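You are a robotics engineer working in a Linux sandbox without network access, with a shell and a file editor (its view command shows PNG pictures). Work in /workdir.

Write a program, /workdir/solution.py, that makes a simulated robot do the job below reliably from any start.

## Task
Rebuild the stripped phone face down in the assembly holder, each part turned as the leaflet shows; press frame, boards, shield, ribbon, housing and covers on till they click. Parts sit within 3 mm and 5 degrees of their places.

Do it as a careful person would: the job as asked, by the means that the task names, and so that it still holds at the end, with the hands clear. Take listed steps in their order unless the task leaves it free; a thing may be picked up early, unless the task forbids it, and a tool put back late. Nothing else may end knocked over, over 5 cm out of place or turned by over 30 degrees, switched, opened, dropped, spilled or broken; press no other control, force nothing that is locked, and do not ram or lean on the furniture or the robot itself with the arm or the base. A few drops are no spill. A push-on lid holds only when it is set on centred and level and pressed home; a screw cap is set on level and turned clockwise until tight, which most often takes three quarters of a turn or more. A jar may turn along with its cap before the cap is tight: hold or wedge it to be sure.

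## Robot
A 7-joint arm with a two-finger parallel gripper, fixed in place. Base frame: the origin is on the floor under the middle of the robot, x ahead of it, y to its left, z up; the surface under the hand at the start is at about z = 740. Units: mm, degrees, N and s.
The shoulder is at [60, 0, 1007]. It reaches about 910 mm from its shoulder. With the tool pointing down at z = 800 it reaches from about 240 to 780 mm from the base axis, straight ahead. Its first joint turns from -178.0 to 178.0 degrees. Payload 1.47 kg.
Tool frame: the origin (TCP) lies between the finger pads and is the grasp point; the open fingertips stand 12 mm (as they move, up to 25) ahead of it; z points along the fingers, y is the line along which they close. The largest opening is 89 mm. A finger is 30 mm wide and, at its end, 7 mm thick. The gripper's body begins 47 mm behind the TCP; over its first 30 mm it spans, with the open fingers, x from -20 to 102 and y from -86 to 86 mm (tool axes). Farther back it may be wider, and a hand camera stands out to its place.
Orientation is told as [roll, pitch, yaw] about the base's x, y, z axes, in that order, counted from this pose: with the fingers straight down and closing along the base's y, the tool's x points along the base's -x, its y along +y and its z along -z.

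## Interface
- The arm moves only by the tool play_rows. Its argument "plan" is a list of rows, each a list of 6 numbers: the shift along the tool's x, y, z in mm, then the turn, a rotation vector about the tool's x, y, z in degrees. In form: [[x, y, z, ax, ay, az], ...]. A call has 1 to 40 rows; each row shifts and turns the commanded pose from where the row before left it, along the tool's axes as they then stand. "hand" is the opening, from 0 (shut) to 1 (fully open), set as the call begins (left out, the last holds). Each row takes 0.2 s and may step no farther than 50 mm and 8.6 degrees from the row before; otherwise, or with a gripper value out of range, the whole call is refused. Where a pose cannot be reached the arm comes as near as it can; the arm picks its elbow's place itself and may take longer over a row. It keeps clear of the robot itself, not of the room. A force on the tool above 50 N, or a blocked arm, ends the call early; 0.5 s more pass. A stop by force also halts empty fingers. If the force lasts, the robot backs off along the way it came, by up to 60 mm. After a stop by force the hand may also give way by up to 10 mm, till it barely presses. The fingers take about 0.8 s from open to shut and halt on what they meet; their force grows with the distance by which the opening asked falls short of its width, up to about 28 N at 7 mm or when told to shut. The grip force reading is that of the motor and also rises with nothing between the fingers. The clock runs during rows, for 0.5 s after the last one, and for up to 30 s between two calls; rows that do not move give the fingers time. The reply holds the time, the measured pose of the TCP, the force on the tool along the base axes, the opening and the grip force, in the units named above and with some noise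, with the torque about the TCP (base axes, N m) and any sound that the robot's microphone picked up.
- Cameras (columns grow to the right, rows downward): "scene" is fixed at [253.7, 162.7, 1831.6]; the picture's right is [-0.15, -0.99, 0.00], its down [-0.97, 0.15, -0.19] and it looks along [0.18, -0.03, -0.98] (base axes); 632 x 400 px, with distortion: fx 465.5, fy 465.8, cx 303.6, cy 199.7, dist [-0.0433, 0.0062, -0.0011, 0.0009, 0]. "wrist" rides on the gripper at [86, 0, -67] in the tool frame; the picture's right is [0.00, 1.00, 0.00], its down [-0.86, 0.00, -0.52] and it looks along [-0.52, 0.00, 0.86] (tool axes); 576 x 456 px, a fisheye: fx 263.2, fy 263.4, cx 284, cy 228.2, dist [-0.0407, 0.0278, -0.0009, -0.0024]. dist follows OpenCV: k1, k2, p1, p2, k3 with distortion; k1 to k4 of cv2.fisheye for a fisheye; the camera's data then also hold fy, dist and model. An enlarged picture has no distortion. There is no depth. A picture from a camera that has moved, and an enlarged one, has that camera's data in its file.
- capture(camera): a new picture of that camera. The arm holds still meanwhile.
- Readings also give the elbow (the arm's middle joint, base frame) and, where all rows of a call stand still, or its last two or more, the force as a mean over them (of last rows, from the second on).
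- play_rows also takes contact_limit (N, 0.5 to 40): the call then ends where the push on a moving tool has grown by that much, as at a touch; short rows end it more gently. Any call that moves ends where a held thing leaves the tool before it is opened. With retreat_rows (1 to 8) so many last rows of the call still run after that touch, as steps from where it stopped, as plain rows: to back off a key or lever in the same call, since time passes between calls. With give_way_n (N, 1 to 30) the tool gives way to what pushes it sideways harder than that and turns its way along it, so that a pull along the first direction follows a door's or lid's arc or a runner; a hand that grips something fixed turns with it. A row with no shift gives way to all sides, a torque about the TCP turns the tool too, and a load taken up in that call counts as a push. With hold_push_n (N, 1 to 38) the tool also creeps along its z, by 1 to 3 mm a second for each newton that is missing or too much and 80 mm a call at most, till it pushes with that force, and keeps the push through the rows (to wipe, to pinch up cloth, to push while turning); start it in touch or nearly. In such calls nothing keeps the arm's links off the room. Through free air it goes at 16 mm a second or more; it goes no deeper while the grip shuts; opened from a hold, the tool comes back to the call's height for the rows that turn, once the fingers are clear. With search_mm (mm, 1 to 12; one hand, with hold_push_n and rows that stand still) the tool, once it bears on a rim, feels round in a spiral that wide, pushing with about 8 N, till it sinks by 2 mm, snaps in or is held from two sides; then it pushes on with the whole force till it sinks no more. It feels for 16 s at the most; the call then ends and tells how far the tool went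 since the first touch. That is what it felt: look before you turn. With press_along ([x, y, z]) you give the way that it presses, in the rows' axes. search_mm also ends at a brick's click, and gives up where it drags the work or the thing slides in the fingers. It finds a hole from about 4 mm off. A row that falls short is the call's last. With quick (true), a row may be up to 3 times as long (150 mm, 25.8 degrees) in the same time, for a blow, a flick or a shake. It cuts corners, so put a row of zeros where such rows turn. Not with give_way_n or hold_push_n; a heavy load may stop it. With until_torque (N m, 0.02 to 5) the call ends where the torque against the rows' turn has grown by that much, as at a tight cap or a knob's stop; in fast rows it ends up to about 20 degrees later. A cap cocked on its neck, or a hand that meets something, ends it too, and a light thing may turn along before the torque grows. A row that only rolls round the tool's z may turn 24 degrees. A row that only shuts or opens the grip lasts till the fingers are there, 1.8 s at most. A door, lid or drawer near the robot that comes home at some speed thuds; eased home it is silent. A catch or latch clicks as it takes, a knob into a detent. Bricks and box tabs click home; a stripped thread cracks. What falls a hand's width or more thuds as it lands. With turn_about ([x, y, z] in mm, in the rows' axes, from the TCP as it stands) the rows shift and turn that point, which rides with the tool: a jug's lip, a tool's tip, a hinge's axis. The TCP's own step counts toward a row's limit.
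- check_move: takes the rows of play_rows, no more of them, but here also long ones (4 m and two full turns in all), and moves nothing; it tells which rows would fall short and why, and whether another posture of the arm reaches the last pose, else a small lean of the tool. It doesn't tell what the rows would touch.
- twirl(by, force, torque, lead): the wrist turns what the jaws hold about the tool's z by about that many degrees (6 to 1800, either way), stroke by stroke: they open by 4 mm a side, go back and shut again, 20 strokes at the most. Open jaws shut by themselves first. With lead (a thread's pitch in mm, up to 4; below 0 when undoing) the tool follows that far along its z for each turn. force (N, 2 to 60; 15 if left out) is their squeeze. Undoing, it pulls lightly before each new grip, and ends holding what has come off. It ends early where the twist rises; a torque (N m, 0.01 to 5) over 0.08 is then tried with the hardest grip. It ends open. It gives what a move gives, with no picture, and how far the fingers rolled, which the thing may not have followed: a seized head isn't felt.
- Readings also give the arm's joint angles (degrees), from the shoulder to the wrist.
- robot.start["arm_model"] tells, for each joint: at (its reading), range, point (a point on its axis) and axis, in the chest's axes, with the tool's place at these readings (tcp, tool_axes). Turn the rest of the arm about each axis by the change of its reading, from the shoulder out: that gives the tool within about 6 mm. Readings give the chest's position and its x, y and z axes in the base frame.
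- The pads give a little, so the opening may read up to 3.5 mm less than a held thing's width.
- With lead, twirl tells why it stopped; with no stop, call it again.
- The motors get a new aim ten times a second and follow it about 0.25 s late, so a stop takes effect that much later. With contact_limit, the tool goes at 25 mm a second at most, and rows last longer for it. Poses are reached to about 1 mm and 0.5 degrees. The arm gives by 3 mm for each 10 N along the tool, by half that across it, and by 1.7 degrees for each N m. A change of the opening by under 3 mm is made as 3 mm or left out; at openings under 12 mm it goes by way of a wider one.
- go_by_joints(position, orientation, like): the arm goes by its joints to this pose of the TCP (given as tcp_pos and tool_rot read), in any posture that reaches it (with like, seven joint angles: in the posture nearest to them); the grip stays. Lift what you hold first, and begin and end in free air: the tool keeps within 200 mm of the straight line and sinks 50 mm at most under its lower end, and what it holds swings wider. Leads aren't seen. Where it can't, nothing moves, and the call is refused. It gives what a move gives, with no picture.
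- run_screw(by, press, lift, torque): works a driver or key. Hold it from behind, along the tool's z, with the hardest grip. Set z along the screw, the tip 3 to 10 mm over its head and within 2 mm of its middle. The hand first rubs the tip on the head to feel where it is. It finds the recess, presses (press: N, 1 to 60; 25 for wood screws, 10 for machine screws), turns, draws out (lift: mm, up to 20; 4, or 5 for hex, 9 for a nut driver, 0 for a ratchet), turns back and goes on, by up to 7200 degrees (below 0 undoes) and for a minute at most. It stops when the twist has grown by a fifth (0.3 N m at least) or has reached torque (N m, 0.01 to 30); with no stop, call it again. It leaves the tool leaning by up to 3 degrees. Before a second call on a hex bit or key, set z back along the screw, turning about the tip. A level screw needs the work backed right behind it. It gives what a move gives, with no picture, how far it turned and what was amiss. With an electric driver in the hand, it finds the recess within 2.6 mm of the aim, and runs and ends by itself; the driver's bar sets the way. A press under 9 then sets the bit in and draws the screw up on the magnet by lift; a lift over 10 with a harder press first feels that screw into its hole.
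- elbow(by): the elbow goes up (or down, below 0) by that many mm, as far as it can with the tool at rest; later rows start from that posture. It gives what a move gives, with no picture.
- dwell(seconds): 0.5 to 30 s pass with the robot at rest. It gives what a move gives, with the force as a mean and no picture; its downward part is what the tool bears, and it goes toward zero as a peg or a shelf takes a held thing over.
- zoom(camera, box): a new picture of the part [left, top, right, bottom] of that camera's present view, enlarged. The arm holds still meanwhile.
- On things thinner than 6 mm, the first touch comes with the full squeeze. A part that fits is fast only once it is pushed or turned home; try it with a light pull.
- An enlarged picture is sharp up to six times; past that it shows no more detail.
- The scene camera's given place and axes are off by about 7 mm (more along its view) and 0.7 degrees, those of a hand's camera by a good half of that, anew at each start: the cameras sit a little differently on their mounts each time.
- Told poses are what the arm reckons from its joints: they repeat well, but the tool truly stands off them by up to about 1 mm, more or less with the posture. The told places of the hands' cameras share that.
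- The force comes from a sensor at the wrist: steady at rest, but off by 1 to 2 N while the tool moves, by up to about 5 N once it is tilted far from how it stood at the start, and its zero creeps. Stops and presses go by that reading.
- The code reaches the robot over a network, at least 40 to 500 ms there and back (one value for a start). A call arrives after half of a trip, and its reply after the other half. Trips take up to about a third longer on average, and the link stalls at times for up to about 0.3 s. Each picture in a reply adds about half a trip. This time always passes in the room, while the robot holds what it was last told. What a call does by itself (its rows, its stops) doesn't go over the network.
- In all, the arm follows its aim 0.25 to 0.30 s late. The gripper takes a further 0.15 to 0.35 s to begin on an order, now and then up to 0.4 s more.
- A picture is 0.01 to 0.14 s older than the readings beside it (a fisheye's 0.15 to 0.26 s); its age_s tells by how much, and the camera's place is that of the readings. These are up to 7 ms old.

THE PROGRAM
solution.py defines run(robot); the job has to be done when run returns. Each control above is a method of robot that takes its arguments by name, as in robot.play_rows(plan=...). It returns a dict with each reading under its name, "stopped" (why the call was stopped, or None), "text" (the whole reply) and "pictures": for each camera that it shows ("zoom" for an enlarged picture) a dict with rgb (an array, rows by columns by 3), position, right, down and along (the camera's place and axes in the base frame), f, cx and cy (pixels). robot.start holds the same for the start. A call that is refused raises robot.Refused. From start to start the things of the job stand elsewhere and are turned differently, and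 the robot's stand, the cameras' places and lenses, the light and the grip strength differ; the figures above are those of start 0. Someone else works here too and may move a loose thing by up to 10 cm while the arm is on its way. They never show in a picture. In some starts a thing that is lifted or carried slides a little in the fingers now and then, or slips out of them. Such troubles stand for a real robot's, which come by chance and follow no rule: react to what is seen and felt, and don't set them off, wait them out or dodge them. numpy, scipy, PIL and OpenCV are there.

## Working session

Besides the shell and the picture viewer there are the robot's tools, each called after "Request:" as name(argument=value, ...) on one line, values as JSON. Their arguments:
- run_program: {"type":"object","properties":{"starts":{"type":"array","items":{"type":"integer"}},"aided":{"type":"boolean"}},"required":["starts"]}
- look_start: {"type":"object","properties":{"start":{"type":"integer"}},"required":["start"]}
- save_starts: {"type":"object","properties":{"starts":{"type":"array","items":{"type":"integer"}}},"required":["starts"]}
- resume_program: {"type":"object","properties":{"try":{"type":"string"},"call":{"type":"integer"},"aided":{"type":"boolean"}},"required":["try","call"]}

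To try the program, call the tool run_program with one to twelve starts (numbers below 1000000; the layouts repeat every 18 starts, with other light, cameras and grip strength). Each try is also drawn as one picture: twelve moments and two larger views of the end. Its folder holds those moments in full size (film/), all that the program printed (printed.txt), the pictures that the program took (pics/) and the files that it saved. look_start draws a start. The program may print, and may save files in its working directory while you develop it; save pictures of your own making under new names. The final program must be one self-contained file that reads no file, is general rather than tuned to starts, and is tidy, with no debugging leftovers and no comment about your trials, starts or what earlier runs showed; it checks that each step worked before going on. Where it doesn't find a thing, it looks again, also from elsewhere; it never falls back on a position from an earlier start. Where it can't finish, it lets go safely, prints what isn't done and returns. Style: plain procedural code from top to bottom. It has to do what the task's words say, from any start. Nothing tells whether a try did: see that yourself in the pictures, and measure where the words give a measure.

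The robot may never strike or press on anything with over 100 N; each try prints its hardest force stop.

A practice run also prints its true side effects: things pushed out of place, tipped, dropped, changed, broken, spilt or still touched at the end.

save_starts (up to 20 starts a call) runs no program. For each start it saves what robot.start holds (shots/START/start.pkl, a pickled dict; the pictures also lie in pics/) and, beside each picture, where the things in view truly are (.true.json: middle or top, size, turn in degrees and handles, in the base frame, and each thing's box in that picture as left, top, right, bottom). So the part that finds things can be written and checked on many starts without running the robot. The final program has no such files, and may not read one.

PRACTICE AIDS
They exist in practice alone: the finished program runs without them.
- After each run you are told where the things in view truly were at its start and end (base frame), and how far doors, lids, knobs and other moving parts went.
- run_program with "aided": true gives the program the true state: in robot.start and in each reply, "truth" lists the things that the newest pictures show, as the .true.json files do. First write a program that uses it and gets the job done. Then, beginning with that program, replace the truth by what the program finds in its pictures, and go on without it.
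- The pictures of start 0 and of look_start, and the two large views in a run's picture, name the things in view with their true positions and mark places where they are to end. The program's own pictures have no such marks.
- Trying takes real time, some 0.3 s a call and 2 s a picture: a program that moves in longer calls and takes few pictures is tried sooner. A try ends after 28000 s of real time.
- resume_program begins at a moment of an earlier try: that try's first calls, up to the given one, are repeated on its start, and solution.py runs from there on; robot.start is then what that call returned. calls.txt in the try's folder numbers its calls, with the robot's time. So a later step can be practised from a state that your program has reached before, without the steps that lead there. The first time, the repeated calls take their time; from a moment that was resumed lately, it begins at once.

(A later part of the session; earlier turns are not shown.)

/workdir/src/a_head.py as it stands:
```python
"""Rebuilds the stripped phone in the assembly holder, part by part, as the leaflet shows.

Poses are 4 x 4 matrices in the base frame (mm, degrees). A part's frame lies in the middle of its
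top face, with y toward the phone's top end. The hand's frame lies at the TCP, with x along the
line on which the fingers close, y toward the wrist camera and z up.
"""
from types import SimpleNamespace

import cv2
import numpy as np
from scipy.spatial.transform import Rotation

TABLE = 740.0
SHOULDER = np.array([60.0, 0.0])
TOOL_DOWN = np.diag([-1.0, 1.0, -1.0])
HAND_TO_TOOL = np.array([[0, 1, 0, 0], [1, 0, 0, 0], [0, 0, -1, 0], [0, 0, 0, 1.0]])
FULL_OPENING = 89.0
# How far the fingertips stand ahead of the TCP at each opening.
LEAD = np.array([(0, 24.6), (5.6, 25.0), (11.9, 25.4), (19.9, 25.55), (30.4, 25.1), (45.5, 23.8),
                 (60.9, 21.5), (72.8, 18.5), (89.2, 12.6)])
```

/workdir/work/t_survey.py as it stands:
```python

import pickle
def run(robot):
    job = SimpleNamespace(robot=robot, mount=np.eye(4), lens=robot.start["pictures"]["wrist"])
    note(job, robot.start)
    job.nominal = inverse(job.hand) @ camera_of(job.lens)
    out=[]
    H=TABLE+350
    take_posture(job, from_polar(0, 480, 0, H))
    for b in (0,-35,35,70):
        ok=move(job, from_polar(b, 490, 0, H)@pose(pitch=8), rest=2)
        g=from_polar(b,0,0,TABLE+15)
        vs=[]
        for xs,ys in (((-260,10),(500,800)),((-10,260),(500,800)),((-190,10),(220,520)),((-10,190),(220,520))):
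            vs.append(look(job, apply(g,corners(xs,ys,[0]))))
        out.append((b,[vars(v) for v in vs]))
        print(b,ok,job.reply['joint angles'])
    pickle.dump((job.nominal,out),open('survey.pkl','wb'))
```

Request:
run_program(starts=[18,19,20,21,22,23])

```text
start 18: the program crashed; ended at 6 s after 3 calls; force stops 0; side effects: none; picture: runs/009_start18/film.png
truly, at the start (base frame, mm): copper backed screen middle [428.0, 358.0, 754.0], turned -92.0 degrees; large camera module middle [623.0, 205.0, 756.0], turned -105.0 degrees; gold camera module middle [611.0, 162.0, 756.0], turned -105.0 degrees; blue selfie camera middle [378.0, 92.0, 743.0], turned 2.0 degrees; red ear speaker middle [571.0, 173.0, 755.0], turned -105.0 degrees; black loudspeaker middle [502.0, 238.0, 756.0], turned -105.0 degrees; yellow headphone jack middle [530.0, 184.0, 756.0], turned -105.0 degrees; white pouch battery middle [360.0, -98.0, 755.0], turned -71.0 degrees; pocketed middle frame middle [431.0, 458.0, 756.0], turned -92.0 degrees; large teal circuit board middle [487.0, -35.0, 754.0], turned -71.0 degrees; small teal port board middle [440.0, -51.0, 755.0], turned -71.0 degrees; silver shield can middle [490.0, 195.0, 754.0], turned -105.0 degrees; orange ribbon link middle [481.0, -84.0, 753.0], turned -71.0 degrees; black inner housing middle [516.0, -210.0, 752.0], turned -89.0 degrees; steel blue back plate middle [517.0, -310.0, 754.0], turned -89.0 degrees; twin lens cover middle [451.0, 229.0, 755.0], turned -105.0 degrees
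truly, at the end (base frame, mm): copper backed screen middle [428.0, 358.0, 754.0], turned -92.0 degrees; large camera module middle [623.0, 205.0, 756.0], turned -105.0 degrees; gold camera module middle [611.0, 162.0, 756.0], turned -105.0 degrees; red ear speaker middle [571.0, 173.0, 755.0], turned -105.0 degrees; black loudspeaker middle [502.0, 238.0, 756.0], turned -105.0 degrees; yellow headphone jack middle [530.0, 184.0, 756.0], turned -105.0 degrees; white pouch battery middle [360.0, -98.0, 755.0], turned -71.0 degrees; pocketed middle frame middle [431.0, 458.0, 756.0], turned -92.0 degrees; large teal circuit board middle [487.0, -35.0, 754.0], turned -71.0 degrees; small teal port board middle [440.0, -51.0, 755.0], turned -71.0 degrees; silver shield can middle [490.0, 195.0, 754.0], turned -105.0 degrees; orange ribbon link middle [481.0, -84.0, 753.0], turned -71.0 degrees; black inner housing middle [516.0, -210.0, 752.0], turned -89.0 degrees; steel blue back plate middle [517.0, -310.0, 754.0], turned -89.0 degrees; twin lens cover middle [451.0, 229.0, 755.0], turned -105.0 degrees; phone rebuild leaflet middle [798.0, 48.0, 873.0], turned -88.0 degrees
Traceback (most recent call last):
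  File "solution.py", line 224, in run
    vs.append(look(job, apply(g,corners(xs,ys,[0]))))
              ~~~~^^^^^^^^^^^^^^^^^^^^^^^^^^^^^^^^^^
  File "solution.py", line 206, in look
    picture = note(job, job.robot.zoom(camera="wrist", box=box))["pictures"]["zoom"]
              ~~~~^^^^^^^^^^^^^^^^^^^^^^^^^^^^^^^^^^^^^^^^^^^^^^
  File "solution.py", line 108, in note
    tool[:3, :3] = pose(0, 0, 0, *np.array(reply["tool_rot"])[[2, 0, 1]])[:3, :3] @ TOOL_DOWN
                                           ~~~~~^^^^^^^^^^^^
KeyError: 'tool_rot'

start 19: the program crashed; ended at 5 s after 3 calls; force stops 0; side effects: none; picture: runs/009_start19/film.png
truly, at the start (base frame, mm): copper backed screen middle [530.0, 261.0, 754.0], turned -94.0 degrees; large camera module middle [437.0, 166.0, 756.0], turned -76.0 degrees; gold camera module middle [447.0, 124.0, 756.0], turned -76.0 degrees; red ear speaker middle [406.0, 114.0, 755.0], turned -76.0 degrees; round vibration motor middle [355.0, 147.0, 755.0], turned -76.0 degrees; black loudspeaker middle [314.0, 137.0, 756.0], turned -76.0 degrees; yellow headphone jack middle [365.0, 104.0, 756.0], turned -76.0 degrees; white pouch battery middle [379.0, -163.0, 755.0], turned -77.0 degrees; pocketed middle frame middle [537.0, 361.0, 756.0], turned -94.0 degrees; large teal circuit board middle [513.0, -114.0, 754.0], turned -77.0 degrees; small teal port board middle [464.0, -125.0, 755.0], turned -77.0 degrees; silver shield can middle [325.0, 94.0, 754.0], turned -76.0 degrees; orange ribbon link middle [501.0, -162.0, 753.0], turned -77.0 degrees; black inner housing middle [467.0, -274.0, 752.0], turned -96.0 degrees; steel blue back plate middle [457.0, -373.0, 754.0], turned -96.0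 degrees; twin lens cover middle [275.0, 105.0, 755.0], turned -76.0 degrees
truly, at the end (base frame, mm): copper backed screen middle [530.0, 261.0, 754.0], turned -94.0 degrees; large camera module middle [437.0, 166.0, 756.0], turned -76.0 degrees; gold camera module middle [447.0, 124.0, 756.0], turned -76.0 degrees; red ear speaker middle [406.0, 114.0, 755.0], turned -76.0 degrees; round vibration motor middle [355.0, 147.0, 755.0], turned -76.0 degrees; black loudspeaker middle [314.0, 137.0, 756.0], turned -76.0 degrees; yellow headphone jack middle [365.0, 104.0, 756.0], turned -76.0 degrees; white pouch battery middle [379.0, -163.0, 755.0], turned -77.0 degrees; pocketed middle frame middle [537.0, 361.0, 756.0], turned -94.0 degrees; large teal circuit board middle [513.0, -114.0, 754.0], turned -77.0 degrees; small teal port board middle [464.0, -125.0, 755.0], turned -77.0 degrees; silver shield can middle [325.0, 94.0, 754.0], turned -76.0 degrees; orange ribbon link middle [501.0, -162.0, 753.0], turned -77.0 degrees; black inner housing middle [467.0, -274.0, 752.0], turned -96.0 degrees; steel blue back plate middle [457.0, -373.0, 754.0], turned -96.0 degrees; twin lens cover middle [275.0, 105.0, 755.0], turned -76.0 degrees
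Traceback (most recent call last):
  File "solution.py", line 224, in run
    vs.append(look(job, apply(g,corners(xs,ys,[0]))))
              ~~~~^^^^^^^^^^^^^^^^^^^^^^^^^^^^^^^^^^
  File "solution.py", line 206, in look
    picture = note(job, job.robot.zoom(camera="wrist", box=box))["pictures"]["zoom"]
              ~~~~^^^^^^^^^^^^^^^^^^^^^^^^^^^^^^^^^^^^^^^^^^^^^^
  File "solution.py", line 108, in note
    tool[:3, :3] = pose(0, 0, 0, *np.array(reply["tool_rot"])[[2, 0, 1]])[:3, :3] @ TOOL_DOWN
                                           ~~~~~^^^^^^^^^^^^
KeyError: 'tool_rot'

start 20: the program crashed; ended at 5 s after 3 calls; force stops 0; side effects: none; picture: runs/009_start20/film.png
truly, at the start (base frame, mm): copper backed screen middle [439.0, 365.0, 754.0], turned -109.0 degrees; large camera module middle [462.0, 228.0, 756.0], turned -94.0 degrees; gold camera module middle [460.0, 184.0, 756.0], turned -94.0 degrees; red ear speaker middle [418.0, 187.0, 755.0], turned -94.0 degrees; black loudspeaker middle [337.0, 237.0, 756.0], turned -94.0 degrees; yellow headphone jack middle [376.0, 190.0, 756.0], turned -94.0 degrees; white pouch battery middle [362.0, -93.0, 755.0], turned -86.0 degrees; pocketed middle frame middle [470.0, 460.0, 756.0], turned -109.0 degrees; large teal circuit board middle [502.0, -66.0, 754.0], turned -86.0 degrees; small teal port board middle [452.0, -69.0, 755.0], turned -86.0 degrees; silver shield can middle [334.0, 193.0, 754.0], turned -94.0 degrees; orange ribbon link middle [482.0, -112.0, 753.0], turned -86.0 degrees; black inner housing middle [392.0, -209.0, 752.0], turned -82.0 degrees; steel blue back plate middle [406.0, -308.0, 754.0], turned -82.0 degrees; twin lens cover middle [289.0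, 218.0, 755.0], turned -94.0 degrees; small parts rest middle [377.0, 212.0, 746.0], turned -94.0 degrees
truly, at the end (base frame, mm): copper backed screen middle [439.0, 365.0, 754.0], turned -109.0 degrees; large camera module middle [462.0, 228.0, 756.0], turned -94.0 degrees; gold camera module middle [460.0, 184.0, 756.0], turned -94.0 degrees; red ear speaker middle [418.0, 187.0, 755.0], turned -94.0 degrees; black loudspeaker middle [337.0, 237.0, 756.0], turned -94.0 degrees; yellow headphone jack middle [376.0, 190.0, 756.0], turned -94.0 degrees; white pouch battery middle [362.0, -93.0, 755.0], turned -86.0 degrees; pocketed middle frame middle [470.0, 460.0, 756.0], turned -109.0 degrees; large teal circuit board middle [502.0, -66.0, 754.0], turned -86.0 degrees; small teal port board middle [452.0, -69.0, 755.0], turned -86.0 degrees; silver shield can middle [334.0, 193.0, 754.0], turned -94.0 degrees; orange ribbon link middle [482.0, -112.0, 753.0], turned -86.0 degrees; black inner housing middle [392.0, -209.0, 752.0], turned -82.0 degrees; steel blue back plate middle [406.0, -308.0, 754.0], turned -82.0 degrees; twin lens cover middle [289.0, 218.0, 755.0], turned -94.0 degrees; phone rebuild leaflet middle [728.0, 179.0, 873.0], turned -101.0 degrees
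Traceback (most recent call last):
  File "solution.py", line 224, in run
    vs.append(look(job, apply(g,corners(xs,ys,[0]))))
              ~~~~^^^^^^^^^^^^^^^^^^^^^^^^^^^^^^^^^^
  File "solution.py", line 206, in look
    picture = note(job, job.robot.zoom(camera="wrist", box=box))["pictures"]["zoom"]
              ~~~~^^^^^^^^^^^^^^^^^^^^^^^^^^^^^^^^^^^^^^^^^^^^^^
  File "solution.py", line 108, in note
    tool[:3, :3] = pose(0, 0, 0, *np.array(reply["tool_rot"])[[2, 0, 1]])[:3, :3] @ TOOL_DOWN
                                           ~~~~~^^^^^^^^^^^^
KeyError: 'tool_rot'

start 21: the program crashed; ended at 5 s after 3 calls; force stops 0; side effects: none; picture: runs/009_start21/film.png
truly, at the start (base frame, mm): copper backed screen middle [218.0, 535.0, 754.0], turned -36.0 degrees; large camera module middle [319.0, 507.0, 756.0], turned -43.0 degrees; gold camera module middle [351.0, 477.0, 756.0], turned -43.0 degrees; red ear speaker middle [322.0, 446.0, 755.0], turned -43.0 degrees; black loudspeaker middle [233.0, 415.0, 756.0], turned -43.0 degrees; yellow headphone jack middle [294.0, 416.0, 756.0], turned -43.0 degrees; white pouch battery middle [441.0, 218.0, 755.0], turned -41.0 degrees; pocketed middle frame middle [137.0, 594.0, 756.0], turned -36.0 degrees; large teal circuit board middle [520.0, 336.0, 754.0], turned -41.0 degrees; small teal port board middle [487.0, 299.0, 755.0], turned -41.0 degrees; silver shield can middle [265.0, 385.0, 754.0], turned -43.0 degrees; orange ribbon link middle [539.0, 291.0, 753.0], turned -41.0 degrees; black inner housing middle [544.0, 154.0, 752.0], turned -34.0 degrees; steel blue back plate middle [627.0, 98.0, 754.0], turned -34.0 degrees; twin lens cover middle [217.0, 367.0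, 755.0], turned -43.0 degrees; wide parts rest middle [177.0, 565.0, 746.0], turned -36.0 degrees
truly, at the end (base frame, mm): copper backed screen middle [218.0, 535.0, 754.0], turned -36.0 degrees; large camera module middle [319.0, 507.0, 756.0], turned -43.0 degrees; gold camera module middle [351.0, 477.0, 756.0], turned -43.0 degrees; red ear speaker middle [322.0, 446.0, 755.0], turned -43.0 degrees; black loudspeaker middle [233.0, 415.0, 756.0], turned -43.0 degrees; yellow headphone jack middle [294.0, 416.0, 756.0], turned -43.0 degrees; white pouch battery middle [441.0, 218.0, 755.0], turned -41.0 degrees; pocketed middle frame middle [137.0, 594.0, 756.0], turned -36.0 degrees; large teal circuit board middle [520.0, 336.0, 754.0], turned -41.0 degrees; small teal port board middle [487.0, 299.0, 755.0], turned -41.0 degrees; silver shield can middle [265.0, 385.0, 754.0], turned -43.0 degrees; orange ribbon link middle [539.0, 291.0, 753.0], turned -41.0 degrees; black inner housing middle [544.0, 154.0, 752.0], turned -34.0 degrees; steel blue back plate middle [627.0, 98.0, 754.0], turned -34.0 degrees; twin lens cover middle [217.0, 367.0, 755.0], turned -43.0 degrees; wide parts rest middle [585.0, 126.0, 746.0], turned -34.0 degrees
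Traceback (most recent call last):
  File "solution.py", line 224, in run
    vs.append(look(job, apply(g,corners(xs,ys,[0]))))
              ~~~~^^^^^^^^^^^^^^^^^^^^^^^^^^^^^^^^^^
  File "solution.py", line 206, in look
    picture = note(job, job.robot.zoom(camera="wrist", box=box))["pictures"]["zoom"]
              ~~~~^^^^^^^^^^^^^^^^^^^^^^^^^^^^^^^^^^^^^^^^^^^^^^
  File "solution.py", line 108, in note
    tool[:3, :3] = pose(0, 0, 0, *np.array(reply["tool_rot"])[[2, 0, 1]])[:3, :3] @ TOOL_DOWN
                                           ~~~~~^^^^^^^^^^^^
KeyError: 'tool_rot'

start 22: the program crashed; ended at 5 s after 3 calls; force stops 0; side effects: none; picture: runs/009_start22/film.png
truly, at the start (base frame, mm): copper backed screen middle [323.0, 609.0, 754.0], turned -29.0 degrees; large camera module middle [353.0, 487.0, 756.0], turned -31.0 degrees; gold camera module middle [390.0, 464.0, 756.0], turned -31.0 degrees; red ear speaker middle [369.0, 428.0, 755.0], turned -31.0 degrees; black loudspeaker middle [287.0, 379.0, 756.0], turned -31.0 degrees; yellow headphone jack middle [347.0, 392.0, 756.0], turned -31.0 degrees; white pouch battery middle [471.0, 199.0, 755.0], turned -47.0 degrees; pocketed middle frame middle [236.0, 657.0, 756.0], turned -29.0 degrees; large teal circuit board middle [562.0, 308.0, 754.0], turned -47.0 degrees; small teal port board middle [526.0, 274.0, 755.0], turned -47.0 degrees; silver shield can middle [325.0, 356.0, 754.0], turned -31.0 degrees; orange ribbon link middle [576.0, 261.0, 753.0], turned -47.0 degrees; black inner housing middle [661.0, 158.0, 752.0], turned -70.0 degrees; steel blue back plate middle [694.0, 64.0, 754.0], turned -70.0 degrees; twin lens cover middle [282.0, 328.0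, 755.0], turned -31.0 degrees; small parts rest middle [328.0, 403.0, 746.0], turned -31.0 degrees
truly, at the end (base frame, mm): copper backed screen middle [323.0, 609.0, 754.0], turned -29.0 degrees; large camera module middle [353.0, 487.0, 756.0], turned -31.0 degrees; gold camera module middle [390.0, 464.0, 756.0], turned -31.0 degrees; red ear speaker middle [369.0, 428.0, 755.0], turned -31.0 degrees; black loudspeaker middle [287.0, 379.0, 756.0], turned -31.0 degrees; yellow headphone jack middle [347.0, 392.0, 756.0], turned -31.0 degrees; white pouch battery middle [471.0, 199.0, 755.0], turned -47.0 degrees; pocketed middle frame middle [236.0, 657.0, 756.0], turned -29.0 degrees; large teal circuit board middle [562.0, 308.0, 754.0], turned -47.0 degrees; small teal port board middle [526.0, 274.0, 755.0], turned -47.0 degrees; silver shield can middle [325.0, 356.0, 754.0], turned -31.0 degrees; orange ribbon link middle [576.0, 261.0, 753.0], turned -47.0 degrees; black inner housing middle [661.0, 158.0, 752.0], turned -70.0 degrees; steel blue back plate middle [694.0, 64.0, 754.0], turned -70.0 degrees; twin lens cover middle [282.0, 328.0, 755.0], turned -31.0 degrees; wide parts rest middle [678.0, 111.0, 746.0], turned -70.0 degrees
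Traceback (most recent call last):
  File "solution.py", line 224, in run
    vs.append(look(job, apply(g,corners(xs,ys,[0]))))
              ~~~~^^^^^^^^^^^^^^^^^^^^^^^^^^^^^^^^^^
  File "solution.py", line 206, in look
    picture = note(job, job.robot.zoom(camera="wrist", box=box))["pictures"]["zoom"]
              ~~~~^^^^^^^^^^^^^^^^^^^^^^^^^^^^^^^^^^^^^^^^^^^^^^
  File "solution.py", line 108, in note
    tool[:3, :3] = pose(0, 0, 0, *np.array(reply["tool_rot"])[[2, 0, 1]])[:3, :3] @ TOOL_DOWN
                                           ~~~~~^^^^^^^^^^^^
KeyError: 'tool_rot'

start 23: the program crashed; ended at 5 s after 3 calls; force stops 0; side effects: none; picture: runs/009_start23/film.png
truly, at the start (base frame, mm): copper backed screen middle [275.0, 466.0, 754.0], turned -48.0 degrees; large camera module middle [402.0, 461.0, 756.0], turned -46.0 degrees; gold camera module middle [433.0, 430.0, 756.0], turned -46.0 degrees; red ear speaker middle [403.0, 400.0, 755.0], turned -46.0 degrees; black loudspeaker middle [312.0, 373.0, 756.0], turned -46.0 degrees; yellow headphone jack middle [373.0, 371.0, 756.0], turned -46.0 degrees; white pouch battery middle [570.0, 178.0, 755.0], turned -36.0 degrees; pocketed middle frame middle [208.0, 540.0, 756.0], turned -48.0 degrees; large teal circuit board middle [639.0, 302.0, 754.0], turned -36.0 degrees; small teal port board middle [609.0, 262.0, 755.0], turned -36.0 degrees; silver shield can middle [342.0, 342.0, 754.0], turned -46.0 degrees; orange ribbon link middle [661.0, 259.0, 753.0], turned -36.0 degrees; black inner housing middle [720.0, 166.0, 752.0], turned -36.0 degrees; steel blue back plate middle [801.0, 108.0, 754.0], turned -36.0 degrees; twin lens cover middle [294.0, 325.0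, 755.0], turned -46.0 degrees; wide parts rest middle [241.0, 503.0, 746.0], turned -48.0 degrees
truly, at the end (base frame, mm): copper backed screen middle [275.0, 466.0, 754.0], turned -48.0 degrees; large camera module middle [402.0, 461.0, 756.0], turned -46.0 degrees; gold camera module middle [433.0, 430.0, 756.0], turned -46.0 degrees; red ear speaker middle [403.0, 400.0, 755.0], turned -46.0 degrees; black loudspeaker middle [312.0, 373.0, 756.0], turned -46.0 degrees; yellow headphone jack middle [373.0, 371.0, 756.0], turned -46.0 degrees; white pouch battery middle [570.0, 178.0, 755.0], turned -36.0 degrees; pocketed middle frame middle [208.0, 540.0, 756.0], turned -48.0 degrees; large teal circuit board middle [639.0, 302.0, 754.0], turned -36.0 degrees; small teal port board middle [609.0, 262.0, 755.0], turned -36.0 degrees; silver shield can middle [342.0, 342.0, 754.0], turned -46.0 degrees; orange ribbon link middle [661.0, 259.0, 753.0], turned -36.0 degrees; black inner housing middle [720.0, 166.0, 752.0], turned -36.0 degrees; steel blue back plate middle [801.0, 108.0, 754.0], turned -36.0 degrees; twin lens cover middle [294.0, 325.0, 755.0], turned -46.0 degrees; circuit rest middle [606.0, 227.0, 746.0], turned -36.0 degrees
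Traceback (most recent call last):
  File "solution.py", line 224, in run
    vs.append(look(job, apply(g,corners(xs,ys,[0]))))
              ~~~~^^^^^^^^^^^^^^^^^^^^^^^^^^^^^^^^^^
  File "solution.py", line 206, in look
    picture = note(job, job.robot.zoom(camera="wrist", box=box))["pictures"]["zoom"]
              ~~~~^^^^^^^^^^^^^^^^^^^^^^^^^^^^^^^^^^^^^^^^^^^^^^
  File "solution.py", line 108, in note
    tool[:3, :3] = pose(0, 0, 0, *np.array(reply["tool_rot"])[[2, 0, 1]])[:3, :3] @ TOOL_DOWN
                                           ~~~~~^^^^^^^^^^^^
KeyError: 'tool_rot'
```

```bash
cd /workdir && sed -i 's/picture = note(job, job.robot.zoom(camera="wrist", box=box))\["pictures"\]\["zoom"\]/picture = job.robot.zoom(camera="wrist", box=box)["pictures"]["zoom"]/' src/c_geo.py && cat src/a_head.py src/c_geo.py work/t_survey.py > solution.py
```

```text
(no output)
```

Request:
run_program(starts=[21])

```text
start 21: the program ran to its end; ended at 23 s after 21 calls; force stops 0; side effects: none; picture: runs/010_start21/film.png
truly, at the start (base frame, mm): copper backed screen middle [218.0, 535.0, 754.0], turned -36.0 degrees; large camera module middle [319.0, 507.0, 756.0], turned -43.0 degrees; gold camera module middle [351.0, 477.0, 756.0], turned -43.0 degrees; red ear speaker middle [322.0, 446.0, 755.0], turned -43.0 degrees; black loudspeaker middle [233.0, 415.0, 756.0], turned -43.0 degrees; yellow headphone jack middle [294.0, 416.0, 756.0], turned -43.0 degrees; white pouch battery middle [441.0, 218.0, 755.0], turned -41.0 degrees; pocketed middle frame middle [137.0, 594.0, 756.0], turned -36.0 degrees; large teal circuit board middle [520.0, 336.0, 754.0], turned -41.0 degrees; small teal port board middle [487.0, 299.0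, 755.0], turned -41.0 degrees; silver shield can middle [265.0, 385.0, 754.0], turned -43.0 degrees; orange ribbon link middle [539.0, 291.0, 753.0], turned -41.0 degrees; black inner housing middle [544.0, 154.0, 752.0], turned -34.0 degrees; steel blue back plate middle [627.0, 98.0, 754.0], turned -34.0 degrees; twin lens cover middle [217.0, 367.0, 755.0], turned -43.0 degrees; wide parts rest middle [177.0, 565.0, 746.0], turned -36.0 degrees
truly, at the end (base frame, mm): copper backed screen middle [218.0, 535.0, 754.0], turned -36.0 degrees; large camera module middle [319.0, 507.0, 756.0], turned -43.0 degrees; gold camera module middle [351.0, 477.0, 756.0], turned -43.0 degrees; red ear speaker middle [322.0, 446.0, 755.0], turned -43.0 degrees; round vibration motor middle [262.0, 446.0, 755.0], turned -43.0 degrees; black loudspeaker middle [233.0, 415.0, 756.0], turned -43.0 degrees; yellow headphone jack middle [294.0, 416.0, 756.0], turned -43.0 degrees; white pouch battery middle [441.0, 218.0, 755.0], turned -41.0 degrees; pocketed middle frame middle [137.0, 594.0, 756.0], turned -36.0 degrees; large teal circuit board middle [520.0, 336.0, 754.0], turned -41.0 degrees; small teal port board middle [487.0, 299.0, 755.0], turned -41.0 degrees; silver shield can middle [265.0, 385.0, 754.0], turned -43.0 degrees; orange ribbon link middle [539.0, 291.0, 753.0], turned -41.0 degrees; black inner housing middle [544.0, 154.0, 752.0], turned -34.0 degrees; steel blue back plate middle [627.0, 98.0, 754.0], turned -34.0 degrees; twin lens cover middle [217.0, 367.0, 755.0], turned -43.0 degrees
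0 True [33.8, -5.2, -31.9, 103.9, -3.1, 72.5, 2.4]
-35 True [14.4, -6.6, -46.5, 103.9, -5.3, 72.8, 3.8]
35 True [42.8, -4.3, -7.3, 103.7, -0.7, 72.7, 0.7]
70 True [57.7, -4.4, 11.8, 103.9, 1.0, 72.3, -0.7]
```

```bash
cd /workdir && python3 - <<'E'
import pickle,cv2,numpy as np
n,o=pickle.load(open('runs/010_start21/survey.pkl','rb'))
W=np.zeros((4*400,4*400,3),np.uint8)
for i,(b,vs) in enumerate(o):
    for j,v in enumerate(vs):
        a=v['rgb'];k=400/max(a.shape);print(a.shape,v['f'],v['centre'],end=' | ');a=cv2.resize(a,None,fx=k,fy=k,interpolation=cv2.INTER_AREA)
        W[i*400:i*400+a.shape[0],j*400:j*400+a.shape[1]]=a
    print()
cv2.imwrite('work/t.png',W[...,::-1])
E
```

```text
(576, 576, 3) 464.6 [495.  676.6] | (576, 576, 3) 458.6 [ 72.3 673.5] | (576, 576, 3) 886.3 [483.9 280.5] | (576, 576, 3) 882.2 [ 80.9 280.6] | 
(576, 576, 3) 467.7 [494.1 679.2] | (576, 576, 3) 458.6 [ 72.3 673.5] | (576, 576, 3) 886.3 [483.7 284.5] | (576, 576, 3) 882.2 [ 81.2 284.5] | 
(576, 576, 3) 464.6 [496.1 676.6] | (576, 576, 3) 460.2 [ 73.7 673.8] | (576, 576, 3) 892.5 [485.1 282.5] | (576, 576, 3) 889.8 [ 81.7 282.5] | 
(576, 576, 3) 463.2 [496.7 674.5] | (576, 576, 3) 458.7 [ 75.7 671.7] | (576, 576, 3) 892.5 [487.1 278.4] | (576, 576, 3) 889.8 [ 83.2 278.5] | 
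```

View /workdir/work/t.png

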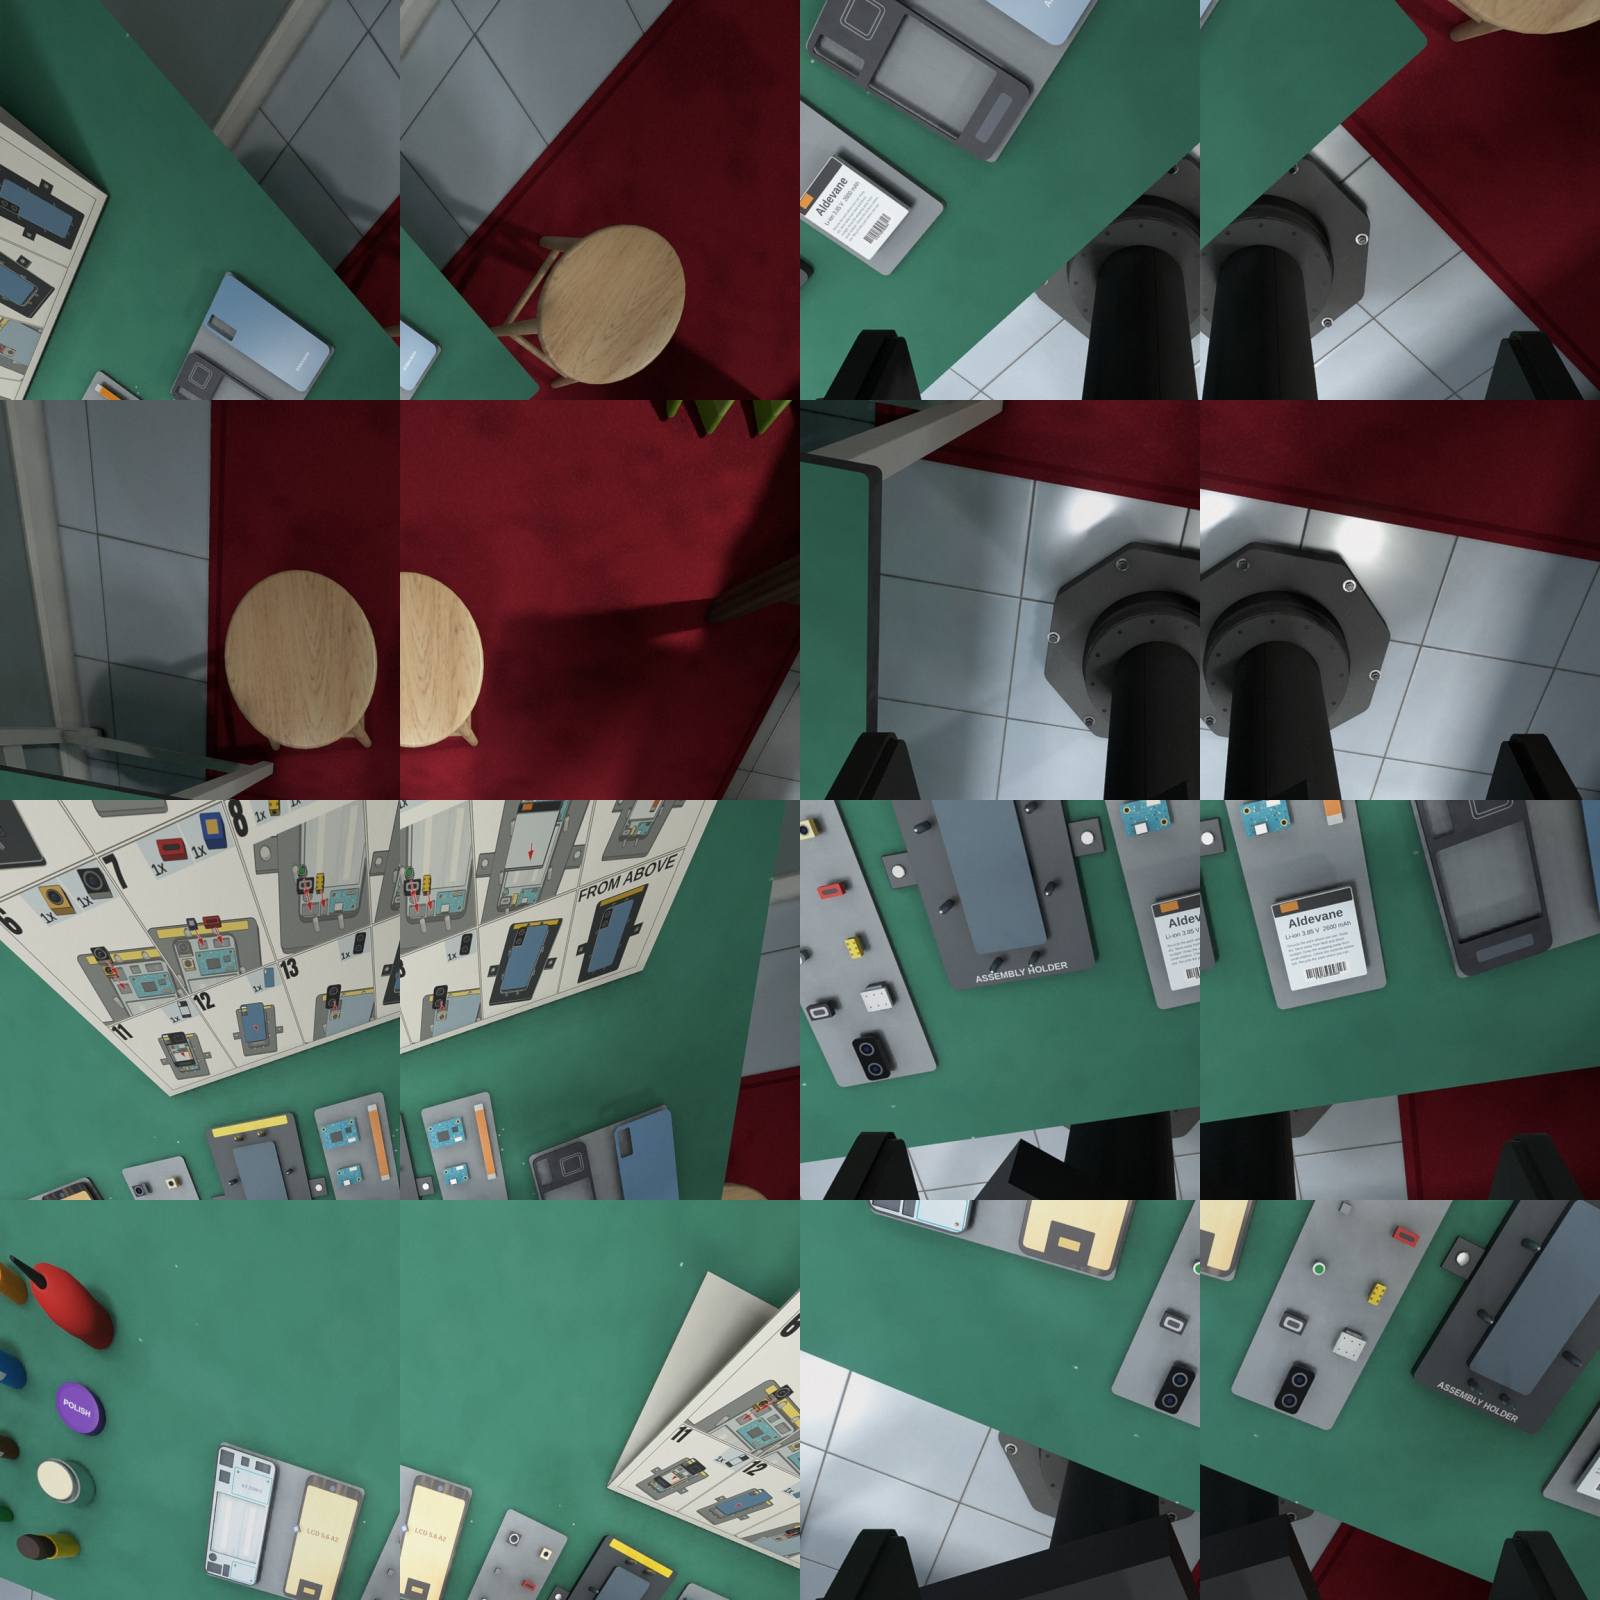

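```bash
cd /workdir && python3 - <<'E'
import pickle,cv2,numpy as np
n,o=pickle.load(open('runs/010_start21/survey.pkl','rb'))
a=o[3][1][0]['rgb'][340:576,280:516];b=o[3][1][3]['rgb'][0:300,100:400]
cv2.imwrite('work/t.png',np.hstack([cv2.resize(a,(700,700),interpolation=cv2.INTER_CUBIC),cv2.resize(b,(700,700),interpolation=cv2.INTER_CUBIC)])[...,::-1])
E
```

```text
(no output)
```

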